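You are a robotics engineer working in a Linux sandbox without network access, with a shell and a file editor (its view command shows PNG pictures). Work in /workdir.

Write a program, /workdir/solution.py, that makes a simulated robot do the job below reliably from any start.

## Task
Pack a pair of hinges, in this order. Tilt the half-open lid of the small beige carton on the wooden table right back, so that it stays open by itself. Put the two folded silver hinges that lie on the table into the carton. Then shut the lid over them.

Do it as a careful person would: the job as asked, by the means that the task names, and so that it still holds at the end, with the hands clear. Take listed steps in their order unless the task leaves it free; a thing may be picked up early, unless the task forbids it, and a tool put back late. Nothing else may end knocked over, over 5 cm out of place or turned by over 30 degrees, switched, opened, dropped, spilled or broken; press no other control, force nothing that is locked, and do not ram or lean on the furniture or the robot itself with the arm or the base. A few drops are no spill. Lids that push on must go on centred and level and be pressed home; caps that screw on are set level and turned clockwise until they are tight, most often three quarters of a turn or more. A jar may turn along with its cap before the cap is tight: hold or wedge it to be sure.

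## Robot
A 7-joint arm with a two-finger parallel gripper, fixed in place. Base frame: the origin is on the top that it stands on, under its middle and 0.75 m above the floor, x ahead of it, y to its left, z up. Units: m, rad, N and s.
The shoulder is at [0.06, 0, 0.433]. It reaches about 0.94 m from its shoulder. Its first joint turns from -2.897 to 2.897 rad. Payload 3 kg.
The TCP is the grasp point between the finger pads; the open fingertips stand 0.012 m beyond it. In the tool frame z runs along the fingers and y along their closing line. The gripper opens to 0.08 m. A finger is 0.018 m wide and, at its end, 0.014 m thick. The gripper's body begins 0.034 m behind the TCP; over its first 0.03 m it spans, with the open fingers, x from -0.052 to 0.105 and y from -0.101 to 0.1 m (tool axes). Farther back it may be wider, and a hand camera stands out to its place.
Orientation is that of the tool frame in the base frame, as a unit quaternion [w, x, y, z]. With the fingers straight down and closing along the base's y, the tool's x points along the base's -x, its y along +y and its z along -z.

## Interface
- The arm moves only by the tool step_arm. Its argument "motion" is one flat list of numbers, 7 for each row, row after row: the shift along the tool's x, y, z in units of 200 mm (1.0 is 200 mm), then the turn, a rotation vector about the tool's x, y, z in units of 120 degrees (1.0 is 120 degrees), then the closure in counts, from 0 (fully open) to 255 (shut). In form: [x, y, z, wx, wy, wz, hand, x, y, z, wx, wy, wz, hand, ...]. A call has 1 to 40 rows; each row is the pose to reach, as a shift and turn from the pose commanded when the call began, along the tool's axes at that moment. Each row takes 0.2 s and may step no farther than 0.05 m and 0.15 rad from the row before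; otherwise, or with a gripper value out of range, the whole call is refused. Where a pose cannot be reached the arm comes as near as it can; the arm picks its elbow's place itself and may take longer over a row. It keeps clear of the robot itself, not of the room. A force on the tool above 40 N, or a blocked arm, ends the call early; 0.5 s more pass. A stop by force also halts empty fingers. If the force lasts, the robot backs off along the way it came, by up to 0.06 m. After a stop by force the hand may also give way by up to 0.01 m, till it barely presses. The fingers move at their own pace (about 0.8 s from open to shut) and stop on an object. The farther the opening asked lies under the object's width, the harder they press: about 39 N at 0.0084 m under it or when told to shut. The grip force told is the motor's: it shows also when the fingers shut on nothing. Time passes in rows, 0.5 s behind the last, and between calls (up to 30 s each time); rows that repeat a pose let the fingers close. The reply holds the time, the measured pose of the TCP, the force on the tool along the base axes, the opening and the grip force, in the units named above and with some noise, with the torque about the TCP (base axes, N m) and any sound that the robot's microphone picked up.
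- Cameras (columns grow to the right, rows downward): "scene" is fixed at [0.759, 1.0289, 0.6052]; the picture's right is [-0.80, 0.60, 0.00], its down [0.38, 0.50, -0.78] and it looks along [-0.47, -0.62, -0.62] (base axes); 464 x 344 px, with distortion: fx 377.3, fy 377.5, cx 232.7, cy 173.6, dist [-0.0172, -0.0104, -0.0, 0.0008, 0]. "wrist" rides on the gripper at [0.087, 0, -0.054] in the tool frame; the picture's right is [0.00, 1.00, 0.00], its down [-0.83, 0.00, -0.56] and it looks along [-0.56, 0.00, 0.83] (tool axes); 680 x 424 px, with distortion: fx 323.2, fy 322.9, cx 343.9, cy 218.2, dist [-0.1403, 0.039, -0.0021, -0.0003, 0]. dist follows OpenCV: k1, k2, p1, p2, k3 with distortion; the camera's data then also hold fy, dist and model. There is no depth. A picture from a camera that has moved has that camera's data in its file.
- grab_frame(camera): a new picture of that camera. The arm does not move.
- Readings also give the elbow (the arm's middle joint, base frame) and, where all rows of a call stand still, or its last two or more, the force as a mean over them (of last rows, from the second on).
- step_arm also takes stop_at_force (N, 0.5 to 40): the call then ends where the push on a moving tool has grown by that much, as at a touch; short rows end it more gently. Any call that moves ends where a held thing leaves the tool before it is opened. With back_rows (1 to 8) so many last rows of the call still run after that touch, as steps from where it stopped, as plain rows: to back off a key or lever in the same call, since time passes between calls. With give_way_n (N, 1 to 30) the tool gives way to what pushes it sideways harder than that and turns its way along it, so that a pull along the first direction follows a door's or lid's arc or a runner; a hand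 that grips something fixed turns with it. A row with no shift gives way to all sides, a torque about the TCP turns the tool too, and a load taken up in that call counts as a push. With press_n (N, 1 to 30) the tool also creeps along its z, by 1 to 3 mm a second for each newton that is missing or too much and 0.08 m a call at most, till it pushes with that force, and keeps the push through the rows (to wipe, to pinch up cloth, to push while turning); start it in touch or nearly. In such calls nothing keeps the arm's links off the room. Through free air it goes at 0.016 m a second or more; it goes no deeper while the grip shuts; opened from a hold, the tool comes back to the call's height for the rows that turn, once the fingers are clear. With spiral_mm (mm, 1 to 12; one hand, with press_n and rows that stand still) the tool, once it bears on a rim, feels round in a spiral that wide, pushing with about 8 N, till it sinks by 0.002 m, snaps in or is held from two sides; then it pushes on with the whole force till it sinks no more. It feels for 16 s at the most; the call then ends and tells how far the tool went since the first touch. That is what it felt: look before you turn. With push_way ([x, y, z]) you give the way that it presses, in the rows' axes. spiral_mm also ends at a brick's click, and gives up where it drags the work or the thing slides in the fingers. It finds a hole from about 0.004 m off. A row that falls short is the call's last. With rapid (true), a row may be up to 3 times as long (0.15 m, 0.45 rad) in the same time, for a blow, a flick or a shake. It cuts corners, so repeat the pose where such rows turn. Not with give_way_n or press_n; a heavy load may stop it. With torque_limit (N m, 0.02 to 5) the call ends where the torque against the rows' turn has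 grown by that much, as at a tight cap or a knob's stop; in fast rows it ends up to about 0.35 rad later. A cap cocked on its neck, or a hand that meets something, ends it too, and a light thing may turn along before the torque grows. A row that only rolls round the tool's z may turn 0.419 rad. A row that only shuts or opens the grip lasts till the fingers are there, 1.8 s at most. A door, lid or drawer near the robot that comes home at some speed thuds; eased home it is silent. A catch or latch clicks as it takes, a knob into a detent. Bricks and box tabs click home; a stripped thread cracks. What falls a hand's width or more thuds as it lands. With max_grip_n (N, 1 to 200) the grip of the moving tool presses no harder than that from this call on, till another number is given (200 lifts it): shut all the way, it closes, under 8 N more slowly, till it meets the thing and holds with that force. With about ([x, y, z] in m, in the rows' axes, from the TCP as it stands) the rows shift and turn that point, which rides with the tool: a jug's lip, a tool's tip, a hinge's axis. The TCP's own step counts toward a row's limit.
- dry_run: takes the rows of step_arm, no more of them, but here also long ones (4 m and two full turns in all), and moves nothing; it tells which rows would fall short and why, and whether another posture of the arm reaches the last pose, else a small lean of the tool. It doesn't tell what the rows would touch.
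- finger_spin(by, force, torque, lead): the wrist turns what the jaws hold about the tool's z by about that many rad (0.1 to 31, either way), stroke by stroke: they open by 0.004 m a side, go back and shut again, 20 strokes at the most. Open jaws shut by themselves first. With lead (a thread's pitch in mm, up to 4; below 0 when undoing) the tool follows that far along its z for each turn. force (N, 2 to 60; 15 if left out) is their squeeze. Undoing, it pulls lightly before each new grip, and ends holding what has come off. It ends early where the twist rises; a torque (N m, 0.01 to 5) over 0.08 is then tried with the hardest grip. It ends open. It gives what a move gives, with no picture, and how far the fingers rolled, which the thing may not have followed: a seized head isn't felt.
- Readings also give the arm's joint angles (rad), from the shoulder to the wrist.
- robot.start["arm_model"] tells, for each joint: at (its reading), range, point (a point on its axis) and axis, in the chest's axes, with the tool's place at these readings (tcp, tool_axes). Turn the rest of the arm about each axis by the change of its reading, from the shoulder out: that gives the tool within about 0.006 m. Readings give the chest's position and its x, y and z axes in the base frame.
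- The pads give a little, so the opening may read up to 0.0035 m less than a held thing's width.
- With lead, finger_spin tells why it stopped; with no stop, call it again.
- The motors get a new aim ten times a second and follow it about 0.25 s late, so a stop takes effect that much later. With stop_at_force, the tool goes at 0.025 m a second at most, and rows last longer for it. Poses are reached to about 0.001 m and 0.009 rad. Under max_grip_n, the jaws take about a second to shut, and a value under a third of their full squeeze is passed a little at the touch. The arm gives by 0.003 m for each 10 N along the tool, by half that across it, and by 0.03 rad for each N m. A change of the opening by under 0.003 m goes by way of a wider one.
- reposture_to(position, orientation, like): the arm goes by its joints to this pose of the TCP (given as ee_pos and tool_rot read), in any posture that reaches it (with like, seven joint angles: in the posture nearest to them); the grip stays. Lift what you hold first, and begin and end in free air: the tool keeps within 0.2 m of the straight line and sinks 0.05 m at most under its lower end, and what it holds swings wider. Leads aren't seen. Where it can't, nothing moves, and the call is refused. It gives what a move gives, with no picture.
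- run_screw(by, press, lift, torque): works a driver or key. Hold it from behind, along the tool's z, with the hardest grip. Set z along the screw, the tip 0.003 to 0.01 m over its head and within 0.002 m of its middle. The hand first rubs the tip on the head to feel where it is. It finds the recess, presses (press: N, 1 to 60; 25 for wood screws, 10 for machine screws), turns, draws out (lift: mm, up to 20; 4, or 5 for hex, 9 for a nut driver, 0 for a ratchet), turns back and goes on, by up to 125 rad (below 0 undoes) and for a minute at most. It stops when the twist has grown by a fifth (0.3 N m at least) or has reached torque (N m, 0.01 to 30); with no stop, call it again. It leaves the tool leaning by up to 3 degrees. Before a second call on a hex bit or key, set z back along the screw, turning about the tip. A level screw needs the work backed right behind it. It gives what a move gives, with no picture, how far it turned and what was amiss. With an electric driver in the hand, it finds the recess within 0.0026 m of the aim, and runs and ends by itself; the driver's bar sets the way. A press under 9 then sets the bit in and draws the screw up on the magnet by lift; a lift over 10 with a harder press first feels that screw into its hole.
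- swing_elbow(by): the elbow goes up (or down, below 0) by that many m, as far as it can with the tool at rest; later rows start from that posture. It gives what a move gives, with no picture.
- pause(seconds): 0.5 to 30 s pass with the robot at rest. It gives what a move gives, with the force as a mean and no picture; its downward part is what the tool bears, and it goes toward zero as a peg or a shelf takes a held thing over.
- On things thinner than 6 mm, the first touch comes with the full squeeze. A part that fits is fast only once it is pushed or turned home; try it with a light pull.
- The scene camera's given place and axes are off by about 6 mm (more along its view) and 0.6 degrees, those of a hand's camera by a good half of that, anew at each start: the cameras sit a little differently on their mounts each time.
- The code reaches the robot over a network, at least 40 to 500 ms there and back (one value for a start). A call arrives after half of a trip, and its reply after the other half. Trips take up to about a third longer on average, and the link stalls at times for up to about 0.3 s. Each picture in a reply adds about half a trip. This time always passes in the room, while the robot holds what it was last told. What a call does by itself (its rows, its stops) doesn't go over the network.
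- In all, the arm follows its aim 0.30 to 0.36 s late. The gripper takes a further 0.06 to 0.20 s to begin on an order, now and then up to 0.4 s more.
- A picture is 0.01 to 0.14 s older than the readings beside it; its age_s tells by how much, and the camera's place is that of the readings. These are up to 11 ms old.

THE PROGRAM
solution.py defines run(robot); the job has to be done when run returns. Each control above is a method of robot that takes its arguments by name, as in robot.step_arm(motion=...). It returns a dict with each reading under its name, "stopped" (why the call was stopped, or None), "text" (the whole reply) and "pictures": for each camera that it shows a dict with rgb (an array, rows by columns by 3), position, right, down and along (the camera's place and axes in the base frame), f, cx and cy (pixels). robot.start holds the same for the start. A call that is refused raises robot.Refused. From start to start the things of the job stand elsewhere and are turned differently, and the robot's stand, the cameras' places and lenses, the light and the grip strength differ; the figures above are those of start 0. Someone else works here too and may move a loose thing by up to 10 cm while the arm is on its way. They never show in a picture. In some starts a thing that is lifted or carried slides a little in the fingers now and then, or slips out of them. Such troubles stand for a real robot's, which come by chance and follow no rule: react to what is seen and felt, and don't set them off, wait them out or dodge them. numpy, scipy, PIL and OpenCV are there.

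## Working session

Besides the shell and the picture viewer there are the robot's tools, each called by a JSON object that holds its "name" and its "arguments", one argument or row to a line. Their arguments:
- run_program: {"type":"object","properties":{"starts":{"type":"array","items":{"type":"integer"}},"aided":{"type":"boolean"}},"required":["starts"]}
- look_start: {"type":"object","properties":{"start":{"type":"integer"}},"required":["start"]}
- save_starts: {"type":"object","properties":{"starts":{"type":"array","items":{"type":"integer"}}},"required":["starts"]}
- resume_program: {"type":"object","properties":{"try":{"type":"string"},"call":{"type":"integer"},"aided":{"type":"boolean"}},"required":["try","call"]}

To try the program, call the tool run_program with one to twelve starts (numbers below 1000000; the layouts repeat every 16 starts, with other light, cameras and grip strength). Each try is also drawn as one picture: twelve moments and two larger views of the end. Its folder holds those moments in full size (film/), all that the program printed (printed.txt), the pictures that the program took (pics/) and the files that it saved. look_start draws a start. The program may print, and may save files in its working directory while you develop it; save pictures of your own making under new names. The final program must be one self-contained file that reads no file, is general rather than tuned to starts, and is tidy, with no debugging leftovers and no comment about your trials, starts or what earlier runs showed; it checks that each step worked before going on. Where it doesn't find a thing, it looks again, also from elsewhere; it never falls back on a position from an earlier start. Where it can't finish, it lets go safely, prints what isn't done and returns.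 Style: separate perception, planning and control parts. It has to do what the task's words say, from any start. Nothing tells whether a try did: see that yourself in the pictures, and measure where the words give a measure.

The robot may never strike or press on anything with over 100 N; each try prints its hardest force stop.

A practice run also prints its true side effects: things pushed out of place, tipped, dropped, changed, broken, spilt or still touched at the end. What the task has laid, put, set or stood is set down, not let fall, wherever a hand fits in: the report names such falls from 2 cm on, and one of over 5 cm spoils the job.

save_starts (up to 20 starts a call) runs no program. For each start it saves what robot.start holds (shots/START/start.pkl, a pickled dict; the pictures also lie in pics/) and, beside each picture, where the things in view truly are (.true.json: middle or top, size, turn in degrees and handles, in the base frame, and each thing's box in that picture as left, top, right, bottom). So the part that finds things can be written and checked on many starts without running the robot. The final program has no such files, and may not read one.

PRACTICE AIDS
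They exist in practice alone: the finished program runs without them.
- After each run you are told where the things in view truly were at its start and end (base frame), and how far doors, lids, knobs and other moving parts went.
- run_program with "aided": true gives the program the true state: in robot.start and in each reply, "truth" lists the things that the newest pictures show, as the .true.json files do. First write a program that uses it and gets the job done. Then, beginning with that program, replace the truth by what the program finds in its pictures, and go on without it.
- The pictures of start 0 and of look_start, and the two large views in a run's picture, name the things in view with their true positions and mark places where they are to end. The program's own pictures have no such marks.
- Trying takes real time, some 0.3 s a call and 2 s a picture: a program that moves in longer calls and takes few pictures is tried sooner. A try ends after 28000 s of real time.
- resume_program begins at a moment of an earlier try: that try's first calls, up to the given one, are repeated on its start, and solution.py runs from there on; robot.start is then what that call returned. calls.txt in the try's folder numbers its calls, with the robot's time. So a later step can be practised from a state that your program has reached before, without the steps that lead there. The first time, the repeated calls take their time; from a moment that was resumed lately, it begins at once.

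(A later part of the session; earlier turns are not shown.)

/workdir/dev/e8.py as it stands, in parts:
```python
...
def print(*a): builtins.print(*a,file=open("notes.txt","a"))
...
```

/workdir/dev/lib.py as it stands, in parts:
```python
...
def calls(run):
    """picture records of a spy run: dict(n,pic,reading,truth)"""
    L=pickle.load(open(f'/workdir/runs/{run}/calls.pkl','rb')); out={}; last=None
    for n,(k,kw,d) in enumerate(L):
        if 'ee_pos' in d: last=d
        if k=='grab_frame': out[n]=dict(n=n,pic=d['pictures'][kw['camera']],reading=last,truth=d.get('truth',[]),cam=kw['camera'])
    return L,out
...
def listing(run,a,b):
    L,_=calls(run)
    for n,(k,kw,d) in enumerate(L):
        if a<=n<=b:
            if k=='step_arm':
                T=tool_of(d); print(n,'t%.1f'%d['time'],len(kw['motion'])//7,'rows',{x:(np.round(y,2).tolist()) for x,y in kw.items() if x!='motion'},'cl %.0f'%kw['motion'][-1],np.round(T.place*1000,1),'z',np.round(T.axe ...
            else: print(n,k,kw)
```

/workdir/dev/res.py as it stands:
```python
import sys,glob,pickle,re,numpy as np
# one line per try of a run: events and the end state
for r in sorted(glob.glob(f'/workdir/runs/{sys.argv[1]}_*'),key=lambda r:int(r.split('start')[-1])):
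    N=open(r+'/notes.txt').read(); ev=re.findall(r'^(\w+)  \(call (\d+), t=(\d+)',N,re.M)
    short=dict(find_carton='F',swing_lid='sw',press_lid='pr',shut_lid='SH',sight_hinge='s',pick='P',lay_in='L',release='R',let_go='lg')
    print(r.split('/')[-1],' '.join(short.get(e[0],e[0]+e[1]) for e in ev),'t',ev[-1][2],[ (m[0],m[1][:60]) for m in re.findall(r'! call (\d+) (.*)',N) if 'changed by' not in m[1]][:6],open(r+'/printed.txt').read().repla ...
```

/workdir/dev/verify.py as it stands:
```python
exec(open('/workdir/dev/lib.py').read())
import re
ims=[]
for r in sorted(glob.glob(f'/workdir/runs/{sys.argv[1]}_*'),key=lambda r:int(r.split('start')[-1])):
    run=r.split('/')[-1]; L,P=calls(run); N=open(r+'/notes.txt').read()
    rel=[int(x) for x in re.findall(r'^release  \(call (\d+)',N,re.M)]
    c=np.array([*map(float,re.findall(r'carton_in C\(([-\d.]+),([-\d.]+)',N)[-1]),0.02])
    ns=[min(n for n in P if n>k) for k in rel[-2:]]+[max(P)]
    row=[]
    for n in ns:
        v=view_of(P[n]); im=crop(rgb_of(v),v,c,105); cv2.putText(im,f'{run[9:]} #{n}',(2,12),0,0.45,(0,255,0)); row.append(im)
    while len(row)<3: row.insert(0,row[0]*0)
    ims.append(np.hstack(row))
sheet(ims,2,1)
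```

{"name": "run_program", "arguments": {
  "starts": [60028,70000,70001,70002,70003,70005,70006,70008,70009,70012,70014,70015]
}}

```text
start 60028: the program ran to its end; ended at 222 s after 88 calls; force stops 0; side effects: none; picture: runs/043_start60028/film.png
truly, at the start (base frame, m): carton lid middle [0.55, -0.059, 0.045], turned to 65.0 degrees (shut 0.0, open 150.0); butt hinge middle [0.742, -0.14, 0.003], turned 163.0 degrees; hinge carton top [0.55, -0.05, 0.001], turned 180.0 degrees; butt hinge middle [0.3, 0.01, 0.003], turned 134.0 degrees; hinge carton middle [0.55, -0.05, 0.014], turned 180.0 degrees; hinge leaf middle [0.301, 0.009, 0.005], turned to 180.0 degrees (shut 180.0, open 0.0)
truly, at the end (base frame, m): carton lid middle [0.551, -0.045, 0.027], turned to -0.0 degrees (shut 0.0, open 150.0); hinge carton top [0.551, -0.047, 0.001], turned -180.0 degrees; hinge carton middle [0.551, -0.047, 0.014], turned -180.0 degrees; twin electrodes middle [0.4, -0.393, 0.135], slid to -0.0 (shut 0.0, open 0.031); welding shuttle middle [0.36, -0.357, 0.028], slid to 0.0 (shut 0.0, open 0.105)
truly, parts that move: carton lid turns from 0 (shut) to 150 (open) degrees: 65 at the start, -0 to 150 on the way, -0 at the end; hinge leaf turns from 180 (shut) to 0 (open) degrees: 180 at the start, 180 to 180 on the way, 180 at the end; twin electrodes slides from 0 (shut) to 31 (open) mm: -0 at the start, -0 to -0 on the way, -0 at the end; hinge leaf turns from 180 (shut) to 0 (open) degrees: 180 at the start, 180 to 180 on the way, 180 at the end; hinge leaf turns from 180 (shut) to 0 (open) degrees: 180 at the start, 180 to 180 on the way, 180 at the end; welding shuttle slides from 0 (shut) to 105 (open) mm: 0 at the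 start, 0 to 0 on the way, 0 at the end; hinge leaf turns from 180 (shut) to 0 (open) degrees: 180 at the start, 180 to 180 on the way, 180 at the end; hinge leaf turns from 180 (shut) to 0 (open) degrees: 180 at the start, 180 to 180 on the way, 180 at the end
Both hinges are in the carton and its lid is shut.

start 70000: the program ran to its end; ended at 236 s after 105 calls; force stops 0; side effects: none; picture: runs/043_start70000/film.png
truly, at the start (base frame, m): carton lid middle [0.431, 0.347, 0.045], turned to 65.0 degrees (shut 0.0, open 150.0); butt hinge middle [0.605, 0.628, 0.003], turned -40.0 degrees; hinge carton top [0.424, 0.354, 0.001], turned -135.0 degrees; butt hinge middle [0.376, 0.435, 0.003], turned -101.0 degrees; hinge carton middle [0.424, 0.354, 0.014], turned -135.0 degrees; twin electrodes middle [0.561, 0.005, 0.135], slid to -0.0 (shut 0.0, open 0.031); hinge leaf middle [0.377, 0.437, 0.005], turned to 180.0 degrees (shut 180.0, open 0.0); welding shuttle middle [0.507, 0.002, 0.028], slid to 0.0 (shut 0.0, open 0.105); bench welder main switch middle [0.479, -0.149, 0.106], turned to 0.0 degrees (shut 0.0, open 90.0)
truly, at the end (base frame, m): carton lid middle [0.418, 0.362, 0.027], turned to -0.0 degrees (shut 0.0, open 150.0); hinge carton top [0.42, 0.36, 0.001], turned -135.0 degrees; hinge carton middle [0.42, 0.36, 0.014], turned -135.0 degrees; twin electrodes middle [0.561, 0.005, 0.135], slid to -0.0 (shut 0.0, open 0.031); welding shuttle middle [0.507, 0.002, 0.028], slid to 0.0 (shut 0.0, open 0.105)
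truly, parts that move: carton lid turns from 0 (shut) to 150 (open) degrees: 65 at the start, -0 to 144.9 on the way, -0 at the end; twin electrodes slides from 0 (shut) to 31 (open) mm: -0 at the start, -0 to -0 on the way, -0 at the end; hinge leaf turns from 180 (shut) to 0 (open) degrees: 180 at the start, 180 to 180 on the way, 180 at the end; welding shuttle slides from 0 (shut) to 105 (open) mm: 0 at the start, 0 to 0 on the way, 0 at the end; bench welder main switch turns from 0 (shut) to 90 (open) degrees: 0 at the start, 0 to 0 on the way, 0 at the end; hinge leaf turns from 180 (shut) to 0 (open) degrees: 180 at the start, 180 to 180 on the way, 180 at the end; hinge leaf turns from 180 (shut) to 0 (open) degrees: 180 at the start, 180 to 180 on the way, 180 at the end; hinge leaf turns from 180 (shut) to 0 (open) degrees: 179.9 at the start, 179.9 to 179.9 on the way, 179.9 at the end
Both hinges are in the carton and its lid is shut.

start 70001: the program ran to its end; ended at 270 s after 111 calls; force stops 0; side effects: none; picture: runs/043_start70001/film.png
truly, at the start (base frame, m): carton lid middle [0.395, 0.312, 0.045], turned to 65.0 degrees (shut 0.0, open 150.0); butt hinge middle [0.561, 0.489, 0.003], turned 66.0 degrees; hinge carton top [0.389, 0.318, 0.001], turned -135.0 degrees; butt hinge middle [0.27, 0.301, 0.003], turned 125.0 degrees; hinge leaf middle [0.271, 0.299, 0.005], turned to 180.0 degrees (shut 180.0, open 0.0); hinge carton middle [0.389, 0.318, 0.014], turned -135.0 degrees; hinge leaf middle [0.56, 0.487, 0.005], turned to 180.0 degrees (shut 180.0, open 0.0)
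truly, at the end (base frame, m): carton lid middle [0.381, 0.327, 0.027], turned to -0.0 degrees (shut 0.0, open 150.0); hinge carton top [0.383, 0.325, 0.001], turned -136.0 degrees; hinge carton middle [0.383, 0.325, 0.014], turned -136.0 degrees; twin electrodes middle [0.525, -0.03, 0.135], slid to -0.0 (shut 0.0, open 0.031); welding shuttle middle [0.472, -0.033, 0.028], slid to 0.0 (shut 0.0, open 0.105)
truly, parts that move: carton lid turns from 0 (shut) to 150 (open) degrees: 65 at the start, -0 to 150 on the way, -0 at the end; hinge leaf turns from 180 (shut) to 0 (open) degrees: 180 at the start, 180 to 180 on the way, 180 at the end; hinge leaf turns from 180 (shut) to 0 (open) degrees: 180 at the start, 180 to 180 on the way, 180 at the end; twin electrodes slides from 0 (shut) to 31 (open) mm: -0 at the start, -0 to -0 on the way, -0 at the end; welding shuttle slides from 0 (shut) to 105 (open) mm: 0 at the start, 0 to 0 on the way, 0 at the end; hinge leaf turns from 180 (shut) to 0 (open) degrees: 180 at the start, 180 to 180 on the way, 180 at the end; hinge leaf turns from 180 (shut) to 0 (open) degrees: 180 at the start, 180 to 180 on the way, 180 at the end; hinge leaf turns from 180 (shut) to 0 (open) degrees: 180 at the start, 180 to 180 on the way, 180 at the end
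Both hinges are in the carton and its lid is shut.

start 70002: the program ran to its end; ended at 214 s after 95 calls; force stops 0; side effects: none; picture: runs/043_start70002/film.png
truly, at the start (base frame, m): carton lid middle [0.501, 0.418, 0.045], turned to 65.0 degrees (shut 0.0, open 150.0); butt hinge middle [0.545, 0.572, 0.003], turned 128.0 degrees; hinge carton top [0.495, 0.424, 0.001], turned -135.0 degrees; butt hinge middle [0.262, 0.278, 0.003], turned 22.0 degrees; hinge leaf middle [0.26, 0.277, 0.005], turned to 180.0 degrees (shut 180.0, open 0.0); hinge carton middle [0.495, 0.424, 0.014], turned -135.0 degrees; hinge leaf middle [0.546, 0.571, 0.005], turned to 180.0 degrees (shut 180.0, open 0.0); twin electrodes middle [0.631, 0.076, 0.135], slid to -0.0 (shut 0.0, open 0.031)
truly, at the end (base frame, m): carton lid middle [0.493, 0.433, 0.027], turned to -0.0 degrees (shut 0.0, open 150.0); hinge carton top [0.494, 0.431, 0.001], turned -138.0 degrees; hinge carton middle [0.494, 0.431, 0.014], turned -138.0 degrees; twin electrodes middle [0.631, 0.076, 0.135], slid to -0.0 (shut 0.0, open 0.031); welding shuttle middle [0.578, 0.073, 0.028], slid to 0.0 (shut 0.0, open 0.105)
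truly, parts that move: carton lid turns from 0 (shut) to 150 (open) degrees: 65 at the start, -0 to 150 on the way, -0 at the end; hinge leaf turns from 180 (shut) to 0 (open) degrees: 180 at the start, 180 to 180 on the way, 180 at the end; hinge leaf turns from 180 (shut) to 0 (open) degrees: 180 at the start, 180 to 180 on the way, 180 at the end; twin electrodes slides from 0 (shut) to 31 (open) mm: -0 at the start, -0 to -0 on the way, -0 at the end; welding shuttle slides from 0 (shut) to 105 (open) mm: 0 at the start, 0 to 0 on the way, 0 at the end; hinge leaf turns from 180 (shut) to 0 (open) degrees: 180 at the start, 180 to 180 on the way, 180 at the end; hinge leaf turns from 180 (shut) to 0 (open) degrees: 179.9 at the start, 179.9 to 179.9 on the way, 179.9 at the end; hinge leaf turns from 180 (shut) to 0 (open) degrees: 179.9 at the start, 179.9 to 179.9 on the way, 179.9 at the end
Both hinges are in the carton and its lid is shut.

start 70003: the program ran to its end; ended at 235 s after 109 calls; force stops 0; side effects: none; picture: runs/043_start70003/film.png
truly, at the start (base frame, m): carton lid middle [0.431, 0.347, 0.045], turned to 65.0 degrees (shut 0.0, open 150.0); butt hinge middle [0.609, 0.51, 0.003], turned -57.0 degrees; hinge carton top [0.424, 0.354, 0.001], turned -135.0 degrees; butt hinge middle [0.353, 0.452, 0.003], turned 149.0 degrees; twin electrodes middle [0.561, 0.005, 0.135], slid to -0.0 (shut 0.0, open 0.031); bench welder main switch middle [0.479, -0.149, 0.106], turned to 0.0 degrees (shut 0.0, open 90.0); welding shuttle middle [0.507, 0.002, 0.028], slid to 0.0 (shut 0.0, open 0.105); bench welder heat dial middle [0.43, -0.197, 0.106], turned to 0.0 degrees (shut -50.0, open 50.0); bench welder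 counter reset button middle [0.384, -0.247, 0.107], slid to -0.0 (shut 0.0, open 0.003); steel flap blank middle [0.318, -0.141, 0.001], turned -114.0 degrees; hinge carton middle [0.424, 0.354, 0.014], turned -135.0 degrees
truly, at the end (base frame, m): carton lid middle [0.418, 0.36, 0.027], turned to -0.0 degrees (shut 0.0, open 150.0); hinge carton top [0.42, 0.358, 0.001], turned -135.0 degrees; hinge carton middle [0.42, 0.358, 0.014], turned -135.0 degrees; twin electrodes middle [0.561, 0.005, 0.135], slid to -0.0 (shut 0.0, open 0.031); welding shuttle middle [0.507, 0.002, 0.028], slid to 0.0 (shut 0.0, open 0.105)
truly, parts that move: carton lid turns from 0 (shut) to 150 (open) degrees: 65 at the start, -0 to 150 on the way, -0 at the end; twin electrodes slides from 0 (shut) to 31 (open) mm: -0 at the start, -0 to -0 on the way, -0 at the end; bench welder main switch turns from 0 (shut) to 90 (open) degrees: 0 at the start, 0 to 0 on the way, 0 at the end; welding shuttle slides from 0 (shut) to 105 (open) mm: 0 at the start, 0 to 0 on the way, 0 at the end; bench welder heat dial turns from -50 (shut) to 50 (open) degrees: 0 at the start, 0 to 0 on the way, 0 at the end; bench welder counter reset button slides from 0 (shut) to 3 (open) mm: -0 at the start, -0 to -0 on the way, -0 at the end; hinge leaf turns from 180 (shut) to 0 (open) degrees: 180 at the start, 180 to 180 on the way, 180 at the end; hinge leaf turns from 180 (shut) to 0 (open) degrees: 180 at the start, 180 to 180 on the way, 180 at the end
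Both hinges are in the carton and its lid is shut.

start 70005: the program ran to its end; ended at 253 s after 102 calls; force stops 0; side effects: none; picture: runs/043_start70005/film.png
truly, at the start (base frame, m): carton lid middle [0.431, 0.347, 0.045], turned to 65.0 degrees (shut 0.0, open 150.0); butt hinge middle [0.475, 0.491, 0.003], turned -125.0 degrees; hinge carton top [0.424, 0.354, 0.001], turned -135.0 degrees; butt hinge middle [0.488, 0.308, 0.003], turned -36.0 degrees; twin electrodes middle [0.561, 0.005, 0.135], slid to -0.0 (shut 0.0, open 0.031); bench welder main switch middle [0.479, -0.149, 0.106], turned to 0.0 degrees (shut 0.0, open 90.0); welding shuttle middle [0.507, 0.002, 0.028], slid to 0.0 (shut 0.0, open 0.105); bench welder heat dial middle [0.43, -0.197, 0.106], turned to 0.0 degrees (shut -50.0, open 50.0); bench welder counter reset button middle [0.384, -0.247, 0.107], slid to -0.0 (shut 0.0, open 0.003); steel flap blank middle [0.318, -0.141, 0.001], turned -114.0 degrees; hinge leaf middle [0.486, 0.309, 0.005], turned to 180.0 degrees (shut 180.0, open 0.0)
truly, at the end (base frame, m): carton lid middle [0.42, 0.359, 0.027], turned to -0.0 degrees (shut 0.0, open 150.0); hinge carton top [0.422, 0.357, 0.001], turned -135.0 degrees; hinge carton middle [0.422, 0.357, 0.014], turned -135.0 degrees; twin electrodes middle [0.561, 0.005, 0.135], slid to -0.0 (shut 0.0, open 0.031); welding shuttle middle [0.507, 0.002, 0.028], slid to 0.0 (shut 0.0, open 0.105)
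truly, parts that move: carton lid turns from 0 (shut) to 150 (open) degrees: 65 at the start, -0 to 150 on the way, -0 at the end; twin electrodes slides from 0 (shut) to 31 (open) mm: -0 at the start, -0 to -0 on the way, -0 at the end; bench welder main switch turns from 0 (shut) to 90 (open) degrees: 0 at the start, 0 to 0 on the way, 0 at the end; welding shuttle slides from 0 (shut) to 105 (open) mm: 0 at the start, 0 to 0 on the way, 0 at the end; bench welder heat dial turns from -50 (shut) to 50 (open) degrees: 0 at the start, 0 to 0 on the way, 0 at the end; bench welder counter reset button slides from 0 (shut) to 3 (open) mm: -0 at the start, -0 to -0 on the way, -0 at the end; hinge leaf turns from 180 (shut) to 0 (open) degrees: 180 at the start, 180 to 180 on the way, 180 at the end; hinge leaf turns from 180 (shut) to 0 (open) degrees: 180 at the start, 180 to 180 on the way, 180 at the end
Both hinges are in the carton and its lid is shut.

start 70006: the program ran to its end; ended at 239 s after 95 calls; force stops 0; side effects: none; picture: runs/043_start70006/film.png
truly, at the start (base frame, m): carton lid middle [0.395, 0.312, 0.045], turned to 65.0 degrees (shut 0.0, open 150.0); butt hinge middle [0.542, 0.662, 0.003], turned 131.0 degrees; hinge carton top [0.389, 0.318, 0.001], turned -135.0 degrees; butt hinge middle [0.336, 0.259, 0.003], turned 52.0 degrees; hinge leaf middle [0.335, 0.258, 0.005], turned to 180.0 degrees (shut 180.0, open 0.0); hinge carton middle [0.389, 0.318, 0.014], turned -135.0 degrees
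truly, at the end (base frame, m): carton lid middle [0.384, 0.324, 0.027], turned to -0.0 degrees (shut 0.0, open 150.0); hinge carton top [0.386, 0.323, 0.001], turned -135.0 degrees; hinge carton middle [0.386, 0.323, 0.014], turned -135.0 degrees; twin electrodes middle [0.525, -0.03, 0.135], slid to -0.0 (shut 0.0, open 0.031); welding shuttle middle [0.472, -0.033, 0.028], slid to 0.0 (shut 0.0, open 0.105)
truly, parts that move: carton lid turns from 0 (shut) to 150 (open) degrees: 65 at the start, -0 to 150 on the way, -0 at the end; hinge leaf turns from 180 (shut) to 0 (open) degrees: 180 at the start, 179.9 to 180 on the way, 179.9 at the end; hinge leaf turns from 180 (shut) to 0 (open) degrees: 180 at the start, 180 to 180 on the way, 180 at the end; hinge leaf turns from 180 (shut) to 0 (open) degrees: 180 at the start, 180 to 180 on the way, 180 at the end; twin electrodes slides from 0 (shut) to 31 (open) mm: -0 at the start, -0 to -0 on the way, -0 at the end; welding shuttle slides from 0 (shut) to 105 (open) mm: 0 at the start, 0 to 0 on the way, 0 at the end; hinge leaf turns from 180 (shut) to 0 (open) degrees: 179.7 at the start, 179.7 to 179.7 on the way, 179.7 at the end; hinge leaf turns from 180 (shut) to 0 (open) degrees: 179.7 at the start, 179.7 to 179.7 on the way, 179.7 at the end
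Both hinges are in the carton and its lid is shut.

start 70008: the program ran to its end; ended at 223 s after 95 calls; force stops 1, the hardest at 40 N; side effects: none; picture: runs/043_start70008/film.png
truly, at the start (base frame, m): carton lid middle [0.466, 0.383, 0.045], turned to 65.0 degrees (shut 0.0, open 150.0); butt hinge middle [0.588, 0.647, 0.003], turned 132.0 degrees; hinge carton top [0.46, 0.389, 0.001], turned -135.0 degrees; butt hinge middle [0.293, 0.221, 0.003], turned 99.0 degrees; hinge leaf middle [0.293, 0.219, 0.005], turned to 180.0 degrees (shut 180.0, open 0.0); hinge carton middle [0.46, 0.389, 0.014], turned -135.0 degrees
truly, at the end (base frame, m): carton lid middle [0.454, 0.396, 0.027], turned to -0.0 degrees (shut 0.0, open 150.0); hinge carton top [0.456, 0.395, 0.001], turned -135.0 degrees; hinge carton middle [0.456, 0.395, 0.014], turned -135.0 degrees; welding shuttle middle [0.543, 0.037, 0.028], slid to 0.0 (shut 0.0, open 0.105)
truly, parts that move: carton lid turns from 0 (shut) to 150 (open) degrees: 65 at the start, -0 to 150 on the way, -0 at the end; hinge leaf turns from 180 (shut) to 0 (open) degrees: 180 at the start, 179.8 to 180 on the way, 179.8 at the end; twin electrodes slides from 0 (shut) to 31 (open) mm: -0 at the start, -0 to -0 on the way, -0 at the end; hinge leaf turns from 180 (shut) to 0 (open) degrees: 180 at the start, 180 to 180 on the way, 180 at the end; hinge leaf turns from 180 (shut) to 0 (open) degrees: 180 at the start, 180 to 180 on the way, 180 at the end; welding shuttle slides from 0 (shut) to 105 (open) mm: 0 at the start, 0 to 0 on the way, 0 at the end; hinge leaf turns from 180 (shut) to 0 (open) degrees: 178.1 at the start, 178.1 to 178.1 on the way, 178.1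 at the end; hinge leaf turns from 180 (shut) to 0 (open) degrees: 178.1 at the start, 178.1 to 178.1 on the way, 178.1 at the end
Both hinges are in the carton and its lid is shut.

start 70009: the program ran to its end; ended at 283 s after 122 calls; force stops 0; side effects: none; picture: runs/043_start70009/film.png
truly, at the start (base frame, m): carton lid middle [0.572, 0.489, 0.045], turned to 65.0 degrees (shut 0.0, open 150.0); butt hinge middle [0.65, 0.57, 0.003], turned 72.0 degrees; hinge carton top [0.566, 0.495, 0.001], turned -135.0 degrees; butt hinge middle [0.224, 0.311, 0.003], turned 56.0 degrees; twin electrodes middle [0.702, 0.147, 0.135], slid to -0.0 (shut 0.0, open 0.031); hinge carton middle [0.566, 0.495, 0.014], turned -135.0 degrees; hinge leaf middle [0.223, 0.309, 0.005], turned to 180.0 degrees (shut 180.0, open 0.0); welding shuttle middle [0.649, 0.143, 0.028], slid to 0.0 (shut 0.0, open 0.105); bench welder main switch middle [0.62, -0.007, 0.106], turned to 0.0 degrees (shut 0.0, open 90.0)
truly, at the end (base frame, m): carton lid middle [0.544, 0.483, 0.027], turned to -0.0 degrees (shut 0.0, open 150.0); hinge carton top [0.545, 0.482, 0.001], turned -135.0 degrees; hinge carton middle [0.545, 0.482, 0.014], turned -135.0 degrees; twin electrodes middle [0.702, 0.147, 0.135], slid to -0.0 (shut 0.0, open 0.031); welding shuttle middle [0.649, 0.143, 0.028], slid to 0.0 (shut 0.0, open 0.105)
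truly, parts that move: carton lid turns from 0 (shut) to 150 (open) degrees: 65 at the start, -0 to 150 on the way, -0 at the end; twin electrodes slides from 0 (shut) to 31 (open) mm: -0 at the start, -0 to -0 on the way, -0 at the end; hinge leaf turns from 180 (shut) to 0 (open) degrees: 180 at the start, 179.7 to 180 on the way, 179.7 at the end; welding shuttle slides from 0 (shut) to 105 (open) mm: 0 at the start, 0 to 0 on the way, 0 at the end; bench welder main switch turns from 0 (shut) to 90 (open) degrees: 0 at the start, 0 to 0 on the way, 0 at the end; bench welder weld button slides from 0 (shut) to 5 (open) mm: -0 at the start, -0 to -0 on the way, -0 at the end; bench welder counter reset button slides from 0 (shut) to 3 (open) mm: -0 at the start, -0 to -0 on the way, -0 at the end; bench welder heat dial turns from -50 (shut) to 50 (open) degrees: 0 at the start, 0 to 0 on the way, 0 at the end
Both hinges are in the carton and its lid is shut.

start 70012: the program ran to its end; ended at 205 s after 96 calls; force stops 1, the hardest at 40 N; side effects: none; picture: runs/043_start70012/film.png
truly, at the start (base frame, m): carton lid middle [0.55, -0.059, 0.045], turned to 65.0 degrees (shut 0.0, open 150.0); butt hinge middle [0.742, -0.14, 0.003], turned 163.0 degrees; hinge carton top [0.55, -0.05, 0.001], turned 180.0 degrees; butt hinge middle [0.3, 0.01, 0.003], turned 134.0 degrees; hinge carton middle [0.55, -0.05, 0.014], turned 180.0 degrees; hinge leaf middle [0.301, 0.009, 0.005], turned to 180.0 degrees (shut 180.0, open 0.0); hinge leaf middle [0.743, -0.14, 0.005], turned to 180.0 degrees (shut 180.0, open 0.0)
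truly, at the end (base frame, m): carton lid middle [0.55, -0.042, 0.027], turned to -0.0 degrees (shut 0.0, open 150.0); hinge carton top [0.55, -0.044, 0.001], turned -180.0 degrees; hinge carton middle [0.55, -0.044, 0.014], turned -180.0 degrees; twin electrodes middle [0.4, -0.393, 0.135], slid to -0.0 (shut 0.0, open 0.031); welding shuttle middle [0.36, -0.357, 0.028], slid to 0.0 (shut 0.0, open 0.105)
truly, parts that move: carton lid turns from 0 (shut) to 150 (open) degrees: 65 at the start, -0 to 150 on the way, -0 at the end; hinge leaf turns from 180 (shut) to 0 (open) degrees: 180 at the start, 180 to 180 on the way, 180 at the end; hinge leaf turns from 180 (shut) to 0 (open) degrees: 180 at the start, 180 to 180 on the way, 180 at the end; twin electrodes slides from 0 (shut) to 31 (open) mm: -0 at the start, -0 to -0 on the way, -0 at the end; welding shuttle slides from 0 (shut) to 105 (open) mm: 0 at the start, 0 to 0 on the way, 0 at the end; hinge leaf turns from 180 (shut) to 0 (open) degrees: 180 at the start, 179.8 to 180 on the way, 179.8 at the end; hinge leaf turns from 180 (shut) to 0 (open) degrees: 179.9 at the start, 179.9 to 179.9 on the way, 179.9 at the end; hinge leaf turns from 180 (shut) to 0 (open) degrees: 179.9 at the start, 179.9 to 179.9 on the way, 179.9 at the end
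Both hinges are in the carton and its lid is shut.

start 70014: the program ran to its end; ended at 213 s after 90 calls; force stops 0; side effects: none; picture: runs/043_start70014/film.png
truly, at the start (base frame, m): carton lid middle [0.395, 0.312, 0.045], turned to 65.0 degrees (shut 0.0, open 150.0); butt hinge middle [0.474, 0.501, 0.003], turned 9.0 degrees; hinge carton top [0.389, 0.318, 0.001], turned -135.0 degrees; butt hinge middle [0.335, 0.179, 0.003], turned -145.0 degrees; hinge carton middle [0.389, 0.318, 0.014], turned -135.0 degrees; hinge leaf middle [0.472, 0.501, 0.005], turned to 180.0 degrees (shut 180.0, open 0.0); hinge leaf middle [0.336, 0.18, 0.005], turned to 180.0 degrees (shut 180.0, open 0.0)
truly, at the end (base frame, m): carton lid middle [0.385, 0.322, 0.027], turned to -0.0 degrees (shut 0.0, open 150.0); hinge carton top [0.387, 0.321, 0.001], turned -135.0 degrees; hinge carton middle [0.387, 0.321, 0.014], turned -135.0 degrees; twin electrodes middle [0.525, -0.03, 0.135], slid to -0.0 (shut 0.0, open 0.031); welding shuttle middle [0.472, -0.033, 0.028], slid to 0.0 (shut 0.0, open 0.105)
truly, parts that move: carton lid turns from 0 (shut) to 150 (open) degrees: 65 at the start, -0 to 150 on the way, -0 at the end; hinge leaf turns from 180 (shut) to 0 (open) degrees: 180 at the start, 180 to 180 on the way, 180 at the end; hinge leaf turns from 180 (shut) to 0 (open) degrees: 180 at the start, 180 to 180 on the way, 180 at the end; twin electrodes slides from 0 (shut) to 31 (open) mm: -0 at the start, -0 to -0 on the way, -0 at the end; welding shuttle slides from 0 (shut) to 105 (open) mm: 0 at the start, 0 to 0 on the way, 0 at the end; hinge leaf turns from 180 (shut) to 0 (open) degrees: 180 at the start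, 180 to 180 on the way, 180 at the end; hinge leaf turns from 180 (shut) to 0 (open) degrees: 180 at the start, 180 to 180 on the way, 180 at the end; hinge leaf turns from 180 (shut) to 0 (open) degrees: 180 at the start, 180 to 180 on the way, 180 at the end
Both hinges are in the carton and its lid is shut.

start 70015: the program ran to its end; ended at 226 s after 99 calls; force stops 0; side effects: none; picture: runs/043_start70015/film.png
truly, at the start (base frame, m): carton lid middle [0.55, -0.059, 0.045], turned to 65.0 degrees (shut 0.0, open 150.0); butt hinge middle [0.809, 0.026, 0.003], turned 161.0 degrees; hinge carton top [0.55, -0.05, 0.001], turned 180.0 degrees; butt hinge middle [0.272, -0.017, 0.003], turned 76.0 degrees; hinge carton middle [0.55, -0.05, 0.014], turned 180.0 degrees; hinge leaf middle [0.272, -0.019, 0.005], turned to 180.0 degrees (shut 180.0, open 0.0); hinge leaf middle [0.81, 0.025, 0.005], turned to 180.0 degrees (shut 180.0, open 0.0); twin electrodes middle [0.4, -0.393, 0.135], slid to -0.0 (shut 0.0, open 0.031)
truly, at the end (base frame, m): carton lid middle [0.552, -0.045, 0.027], turned to -0.0 degrees (shut 0.0, open 150.0); hinge carton top [0.552, -0.048, 0.001], turned 180.0 degrees; hinge carton middle [0.552, -0.048, 0.014], turned 180.0 degrees; twin electrodes middle [0.4, -0.393, 0.135], slid to -0.0 (shut 0.0, open 0.031); welding shuttle middle [0.36, -0.357, 0.028], slid to 0.0 (shut 0.0, open 0.105)
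truly, parts that move: carton lid turns from 0 (shut) to 150 (open) degrees: 65 at the start, -0 to 149.6 on the way, -0 at the end; hinge leaf turns from 180 (shut) to 0 (open) degrees: 180 at the start, 180 to 180 on the way, 180 at the end; hinge leaf turns from 180 (shut) to 0 (open) degrees: 180 at the start, 180 to 180 on the way, 180 at the end; twin electrodes slides from 0 (shut) to 31 (open) mm: -0 at the start, -0 to -0 on the way, -0 at the end; welding shuttle slides from 0 (shut) to 105 (open) mm: 0 at the start, 0 to 0 on the way, 0 at the end; hinge leaf turns from 180 (shut) to 0 (open) degrees: 180 at the start, 180 to 180 on the way, 180 at the end; hinge leaf turns from 180 (shut) to 0 (open) degrees: 180 at the start, 180 to 180 on the way, 180 at the end; hinge leaf turns from 180 (shut) to 0 (open) degrees: 180 at the start, 180 to 180 on the way, 180 at the end
Both hinges are in the carton and its lid is shut.
```

```bash
cd /workdir && python dev/res.py 043; python dev/verify.py 043; sed -n 1,22p runs/043_start70000/notes.txt; grep -n "force on the tool\|! call" runs/043_start70008/notes.txt runs/043_start70012/notes.txt
```

```text
043_start60028 F sw pr s P L R s P L R SH SH lg t 215 [] OK 
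043_start70000 F sw pr s P L R s P L R SH SH lg t 232 [] OK 
043_start70001 F sw sw pr s P L R s P L R SH SH lg t 263 [] OK 
043_start70002 F sw pr s P L R s P L R SH SH lg t 208 [] OK 
043_start70003 F sw sw pr s P L R s P L R SH SH lg t 229 [] OK 
043_start70005 F sw pr s P L R s drag59 s P L R SH SH lg t 246 [] OK 
043_start70006 F sw pr s P L R s P L R SH SH lg t 232 [] OK 
043_start70008 F sw pr s P L R s P L R SH SH lg t 216 [('44', 'stopped in row 4: the force on the tool passed its limit at ')] OK 
043_start70009 F sw pr s drag45 make_room47 s drag58 s P L R s P L R SH SH lg t 277 [] OK 
043_start70012 F sw pr s P L R s P L R SH SH lg t 199 [('45', 'stopped in row 4: the force on the tool passed its limit at ')] OK 
043_start70014 F sw pr s P L R s P L R SH SH lg t 206 [] OK 
043_start70015 F sw pr s P L R s P L R SH SH lg t 222 [] OK 
find_carton  (call 0, t=0)
    carton_on_table C(0.4236,0.3493,45.1,lid 66.6)
    hinges_on_table [H(0.3740,0.4343,169.9) H(0.6053,0.6308,49.9)]
    mount_error [ 2.  -1.3  6.2 -2.2 -1.3  2.9  2.8]
    carton_in C(0.4247,0.3544,44.9,lid 64.2)
swing_lid  (call 15, t=39)
    carton_in C(0.4243,0.3541,44.7,lid 64.9)
    carton_in C(0.4237,0.3566,44.9,lid 117.1)
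press_lid  (call 31, t=78)
    carton_in C(0.4211,0.3596,45.1,lid 146.1)
sight_hinge  (call 37, t=93)
    carton_in C(0.4204,0.3594,44.7,lid 150.0)
pick  (call 39, t=100)
    touch_down -3.87e-05
    skim_table True
lay_in  (call 51, t=117)
    follow [P(0.0283,-0.0002,0.0131 p5) 0.92]
    carton_in C(0.4206,0.3601,44.8,lid 150.0)
    touch_down 0.000551
    follow [P(0.0281,-0.0001,0.0136 p-1) 0.439]
    carton_in C(0.4208,0.3607,43.7,lid 150.0)
    follow [P(0.0286,-0.0005,0.0133 p5) 0.915]
runs/043_start70008/notes.txt:14:      ! call 44 stopped in row 4: the force on the tool passed its limit at 40 N (the  [-0.1, -1.8, 1.4]
runs/043_start70008/notes.txt:43:      ! call 89 stopped in row 3: the force on the tool changed by as much as was aske [0.6, -0.2, 0.2]
runs/043_start70012/notes.txt:14:      ! call 45 stopped in row 4: the force on the tool passed its limit at 40 N (the  [0.1, -0.4, -0.2]
runs/043_start70012/notes.txt:43:      ! call 90 stopped in row 3: the force on the tool changed by as much as was aske [-0.3, 0.7, 1.0]
```

View /workdir/dev/m.png

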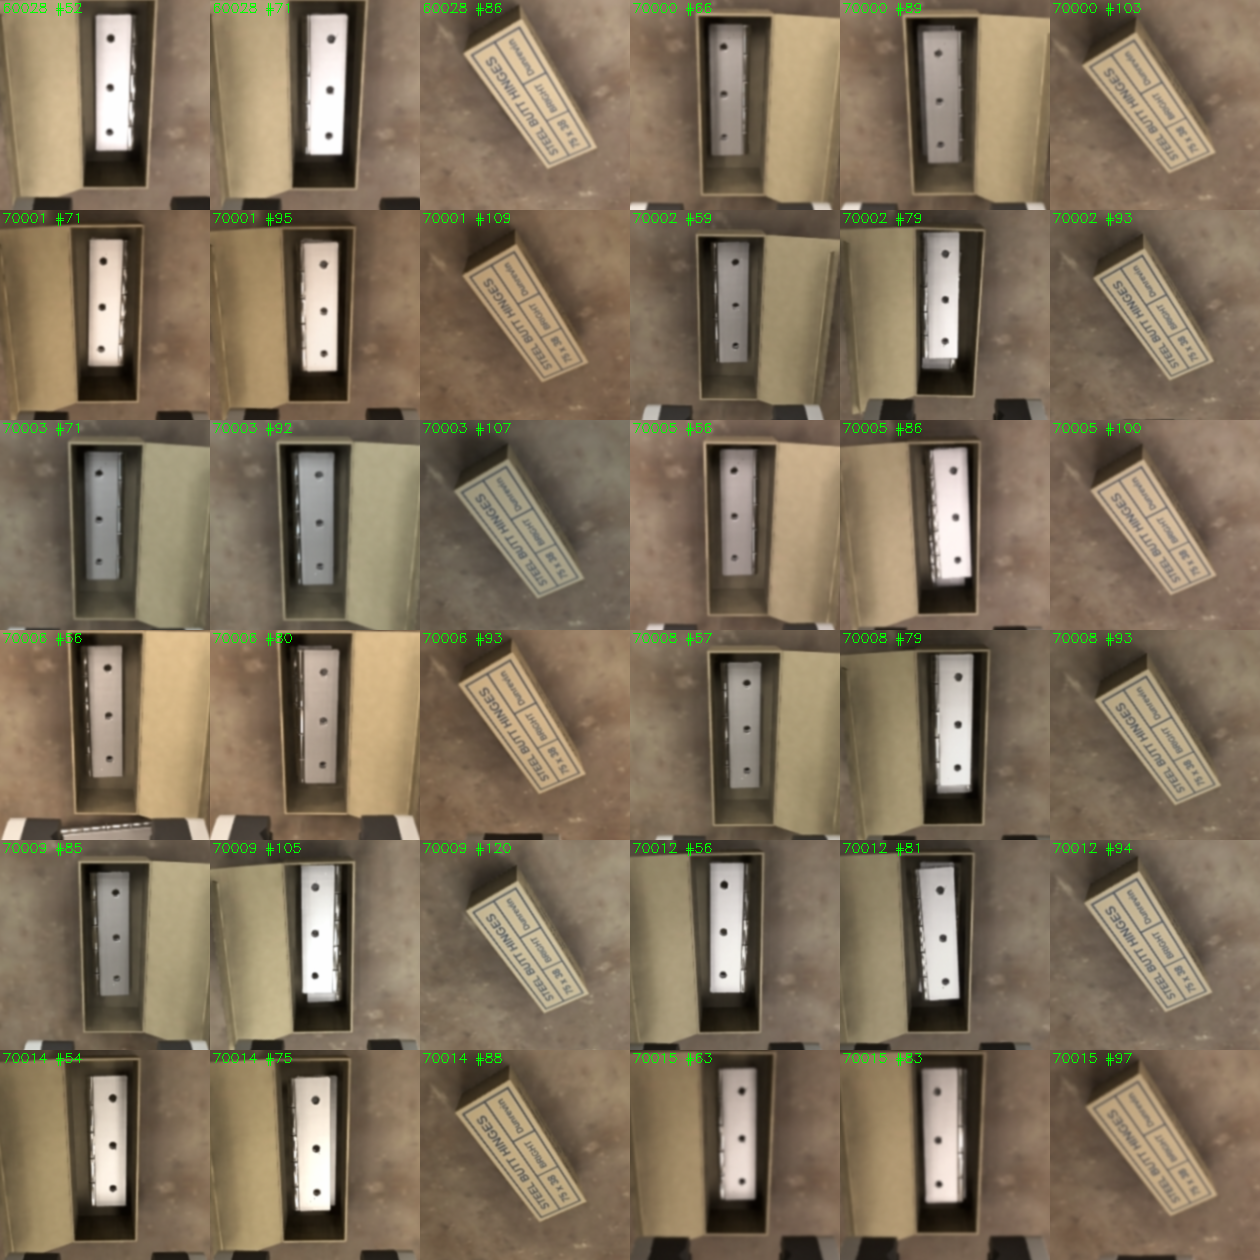

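```bash
cd /workdir && cat > dev/t.py <<'E'
exec(open('dev/lib.py').read())
listing('043_start70000',30,36)
print()
listing('043_start70008',36,52)
print()
listing('043_start70012',38,52)
for r,n in (('043_start70008',44),('043_start70012',45)):
    L,_=calls(r); print(L[n][2]['text'][:900])
E
python dev/t.py; sed -n 9,22p runs/043_start70008/notes.txt; sed -n 9,22p runs/043_start70012/notes.txt; for r in runs/04[123]*/notes.txt; do grep -A1 "^press_lid" $r | grep -o "lid [0-9.]*)" | tr '\n' ' '; done
```

```text
30 t77.6 17 rows {} cl 194 [402.2 344.3 141.2] z [-0.    0.01 -1.  ] F [0.0, -0.5, 0.0] w 0.0194 0.0 
31 grab_frame {'camera': 'wrist'}
32 t81.5 9 rows {} cl 255 [439.5 340.6  83.8] z [ 0. -0. -1.] F [-0.4, 0.4, 0.0] w 0.0 14.4 
33 t85.7 17 rows {} cl 255 [452.1 327.   61.6] z [ 0. -0. -1.] F [-1.1, 0.3, 0.8] w 0.0 15.2 
34 t88.7 11 rows {} cl 194 [432.2 328.1 140.6] z [ 0.01 -0.   -1.  ] F [0.3, -0.4, 0.6] w 0.0187 0.1 
35 grab_frame {'camera': 'wrist'}
36 t93.2 17 rows {} cl 194 [403.2 347.4 142.2] z [-0.01  0.   -1.  ] F [0.2, 0.2, -0.3] w 0.0187 0.1 

36 grab_frame {'camera': 'wrist'}
37 t98.9 24 rows {} cl 140 [564.7 621.2 103.4] z [ 0.22  0.2  -0.96] F [0.4, -0.1, -0.7] w 0.0357 0.0 
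38 t100.7 5 rows {} cl 140 [566.9 624.4  67.3] z [ 0.26  0.22 -0.94] F [-0.1, 1.1, -0.8] w 0.0357 0.0 
39 grab_frame {'camera': 'wrist'}
40 t102.4 3 rows {} cl 140 [564.5 624.9  40.9] z [ 0.25  0.23 -0.94] F [0.1, -0.6, -0.6] w 0.0357 0.0 
41 t103.9 3 rows {} cl 140 [564.1 626.6  21.7] z [ 0.26  0.23 -0.94] F [-0.6, 0.6, -0.6] w 0.0357 0.0 
42 t105.1 2 rows {} cl 140 [565.1 627.2  21.8] z [ 0.25  0.23 -0.94] F [0.0, -0.7, 0.0] w 0.0357 0.1 
43 t106.3 2 rows {} cl 140 [564.  626.2  23.8] z [ 0.26  0.23 -0.94] F [0.4, 0.7, 0.1] w 0.0357 0.1 
44 t107.8 4 rows {'stop_at_force': 6} cl 140 [564.  627.9  14.8] z [ 0.25  0.23 -0.94] F [-0.1, -1.8, 1.4] w 0.036 0.4 stopped in row 4: the force on the tool 
45 t109.3 3 rows {} cl 140 [564.1 628.1  15.7] z [ 0.25  0.23 -0.94] F [1.1, -1.0, 0.5] w 0.036 0.1 
46 t110.7 3 rows {} cl 140 [564.1 628.   14.7] z [ 0.25  0.23 -0.94] F [0.8, 0.7, 0.2] w 0.036 0.1 
47 t113.7 6 rows {'max_grip_n': 14} cl 255 [564.2 627.9  14.7] z [ 0.25  0.23 -0.94] F [-0.1, 0.5, -0.6] w 0.0208 11.1 
48 grab_frame {'camera': 'wrist'}
49 t118.8 18 rows {} cl 255 [396.3 418.2  48.7] z [ 0. -0. -1.] F [0.8, 0.4, -0.4] w 0.0208 13.2 
50 grab_frame {'camera': 'wrist'}
51 t122.9 7 rows {} cl 255 [438.5 377.2  72.9] z [-0.01  0.   -1.  ] F [0.4, 0.0, -0.6] w 0.0208 13.3 
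52 t125.7 10 rows {'stop_at_force': 4} cl 255 [444.8 384.1  49.7] z [-0.11 -0.12 -0.99] F [0.3, 0.2, -0.7] w 0.0208 13.1 

38 grab_frame {'camera': 'wrist'}
39 t92.5 10 rows {} cl 140 [322.5  28.3  63.3] z [-0.06 -0.06 -1.  ] F [0.3, -0.5, 0.4] w 0.0359 0.2 
40 grab_frame {'camera': 'wrist'}
41 t94.0 3 rows {} cl 140 [323.1  29.4  37.3] z [-0.06 -0.05 -1.  ] F [0.6, -0.5, -0.5] w 0.0359 0.0 
42 t95.3 3 rows {} cl 140 [321.4  29.1  20.8] z [-0.06 -0.06 -1.  ] F [-0.4, -0.7, -0.3] w 0.0359 0.1 
43 t96.4 2 rows {} cl 140 [321.8  28.   21. ] z [-0.06 -0.06 -1.  ] F [0.7, 0.9, -0.3] w 0.0359 0.0 
44 t97.5 2 rows {} cl 140 [323.   28.8  21.1] z [-0.06 -0.06 -1.  ] F [0.4, -0.5, 0.1] w 0.0359 0.0 
45 t99.0 4 rows {'stop_at_force': 6} cl 140 [322.   28.7  13. ] z [-0.07 -0.06 -1.  ] F [0.1, -0.4, -0.2] w 0.0359 0.0 stopped in row 4: the force on the tool 
46 t101.5 6 rows {'max_grip_n': 14} cl 255 [322.1  28.7  13. ] z [-0.07 -0.06 -1.  ] F [0.9, 1.0, 0.3] w 0.0209 11.5 
47 grab_frame {'camera': 'wrist'}
48 t106.0 16 rows {} cl 255 [575.4  12.   30. ] z [ 0.  0. -1.] F [-0.3, -0.4, 0.2] w 0.0209 11.7 
49 grab_frame {'camera': 'wrist'}
50 t109.6 7 rows {} cl 255 [578.6 -46.7  54.7] z [ 0. -0. -1.] F [0.0, -0.5, -0.2] w 0.0209 12.2 
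51 t111.6 6 rows {'stop_at_force': 4} cl 255 [563.3 -46.9  49.9] z [ 0.41 -0.   -0.91] F [0.3, -0.5, 0.0] w 0.0209 11.4 
52 grab_frame {'camera': 'wrist'}
time: 107.8
ee_pos: [0.564, 0.6279, 0.0148]
tool_rot: [-0.063, 0.92, 0.353, 0.161]
contact_force: [-0.1, -1.8, 1.4]
torque: [-0.05, -0.05, 0.0]
gripper_width: 0.036
gripper_force: 0.4
joint angles: [0.592, 1.536, 0.565, 0.862, -0.984, 0.593, -2.562]
elbow: [0.3007, 0.2131, 0.3742]
joints allow a turn about the tool's z of: [5.061, -1.047]
chest position: [0.0001, 0.0001, 0.4328]
chest axes: [[1.0, 0.0, 0.0], [0.0, 1.0, 0.0], [0.0, 0.0, 1.0]]
stops so far: 1, the hardest at 40 N
stopped in row 4: the force on the tool passed its limit at 40 N (the readings are from after the stop); the commanded pose is now the measured one
time: 99.0
ee_pos: [0.322, 0.0287, 0.013]
tool_rot: [-0.042, -0.371, 0.927, -0.017]
contact_force: [0.1, -0.4, -0.2]
torque: [0.01, -0.01, 0.02]
gripper_width: 0.0359
gripper_force: 0.0
joint angles: [-0.494, 0.752, 0.276, 2.576, -1.988, 0.291, 0.963]
elbow: [0.3122, -0.1079, 0.6077]
joints allow a turn about the tool's z of: [1.745, -5.76]
chest position: [-0.0001, -0.0002, 0.4329]
chest axes: [[1.0, 0.0, 0.0], [0.0, 1.0, 0.0], [0.0, 0.0, 1.0]]
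stops so far: 1, the hardest at 40 N
stopped in row 4: the force on the tool passed its limit at 40 N (the readings are from after the stop); the commanded pose is now the measured one
press_lid  (call 28, t=72)
    carton_in C(0.4561,0.3951,44.8,lid 151.0)
sight_hinge  (call 34, t=88)
    carton_in None
pick  (call 36, t=93)
      ! call 44 stopped in row 4: the force on the tool passed its limit at 40 N (the  [-0.1, -1.8, 1.4]
    touch_down -5.45e-05
    skim_table True
lay_in  (call 48, t=114)
    follow [P(0.0255,-0.0004,0.0223 p21) 0.95]
    carton_in C(0.4560,0.3956,45.2,lid 150.0)
    touch_down 8.38e-05
    follow [P(0.0211,-0.0004,0.0263 p26) 0.764]
    carton_in C(0.4563,0.3948,45.3,lid 150.0)
press_lid  (call 30, t=69)
    carton_in C(0.5512,-0.0482,0.4,lid 150.8)
sight_hinge  (call 36, t=84)
    carton_in C(0.5498,-0.0479,1.0,lid 150.0)
pick  (call 38, t=89)
      ! call 45 stopped in row 4: the force on the tool passed its limit at 40 N (the  [0.1, -0.4, -0.2]
    touch_down -0.000239
    skim_table True
lay_in  (call 47, t=102)
    follow [P(0.0260,-0.0013,0.0128 p7) 0.787]
    carton_in C(0.5515,-0.0476,359.8,lid 150.0)
    touch_down -0.000504
    follow [P(0.0280,-0.0011,0.0126 p6) 0.511]
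    carton_in C(0.5512,-0.0477,0.1,lid 150.0)
lid 150.7) lid 151.3) lid 151.6) lid 151.8) lid 151.3) lid 152.3) lid 151.6) lid 151.7) lid 151.5) lid 150.9) lid 151.5) lid 151.2) lid 151.3) lid 150.9) lid 150.8) lid 151.9) lid 151.1) lid 151.4) lid 151.2) lid 151.8) lid 151.4) lid 151.1) lid 151.7) lid 151.3) lid 146.1) lid 151.0) lid 152.0) lid 151.5) lid 150.7) lid 151.7) lid 151.0) lid 151.0) lid 150.8) lid 150.8) lid 151.7) 
```

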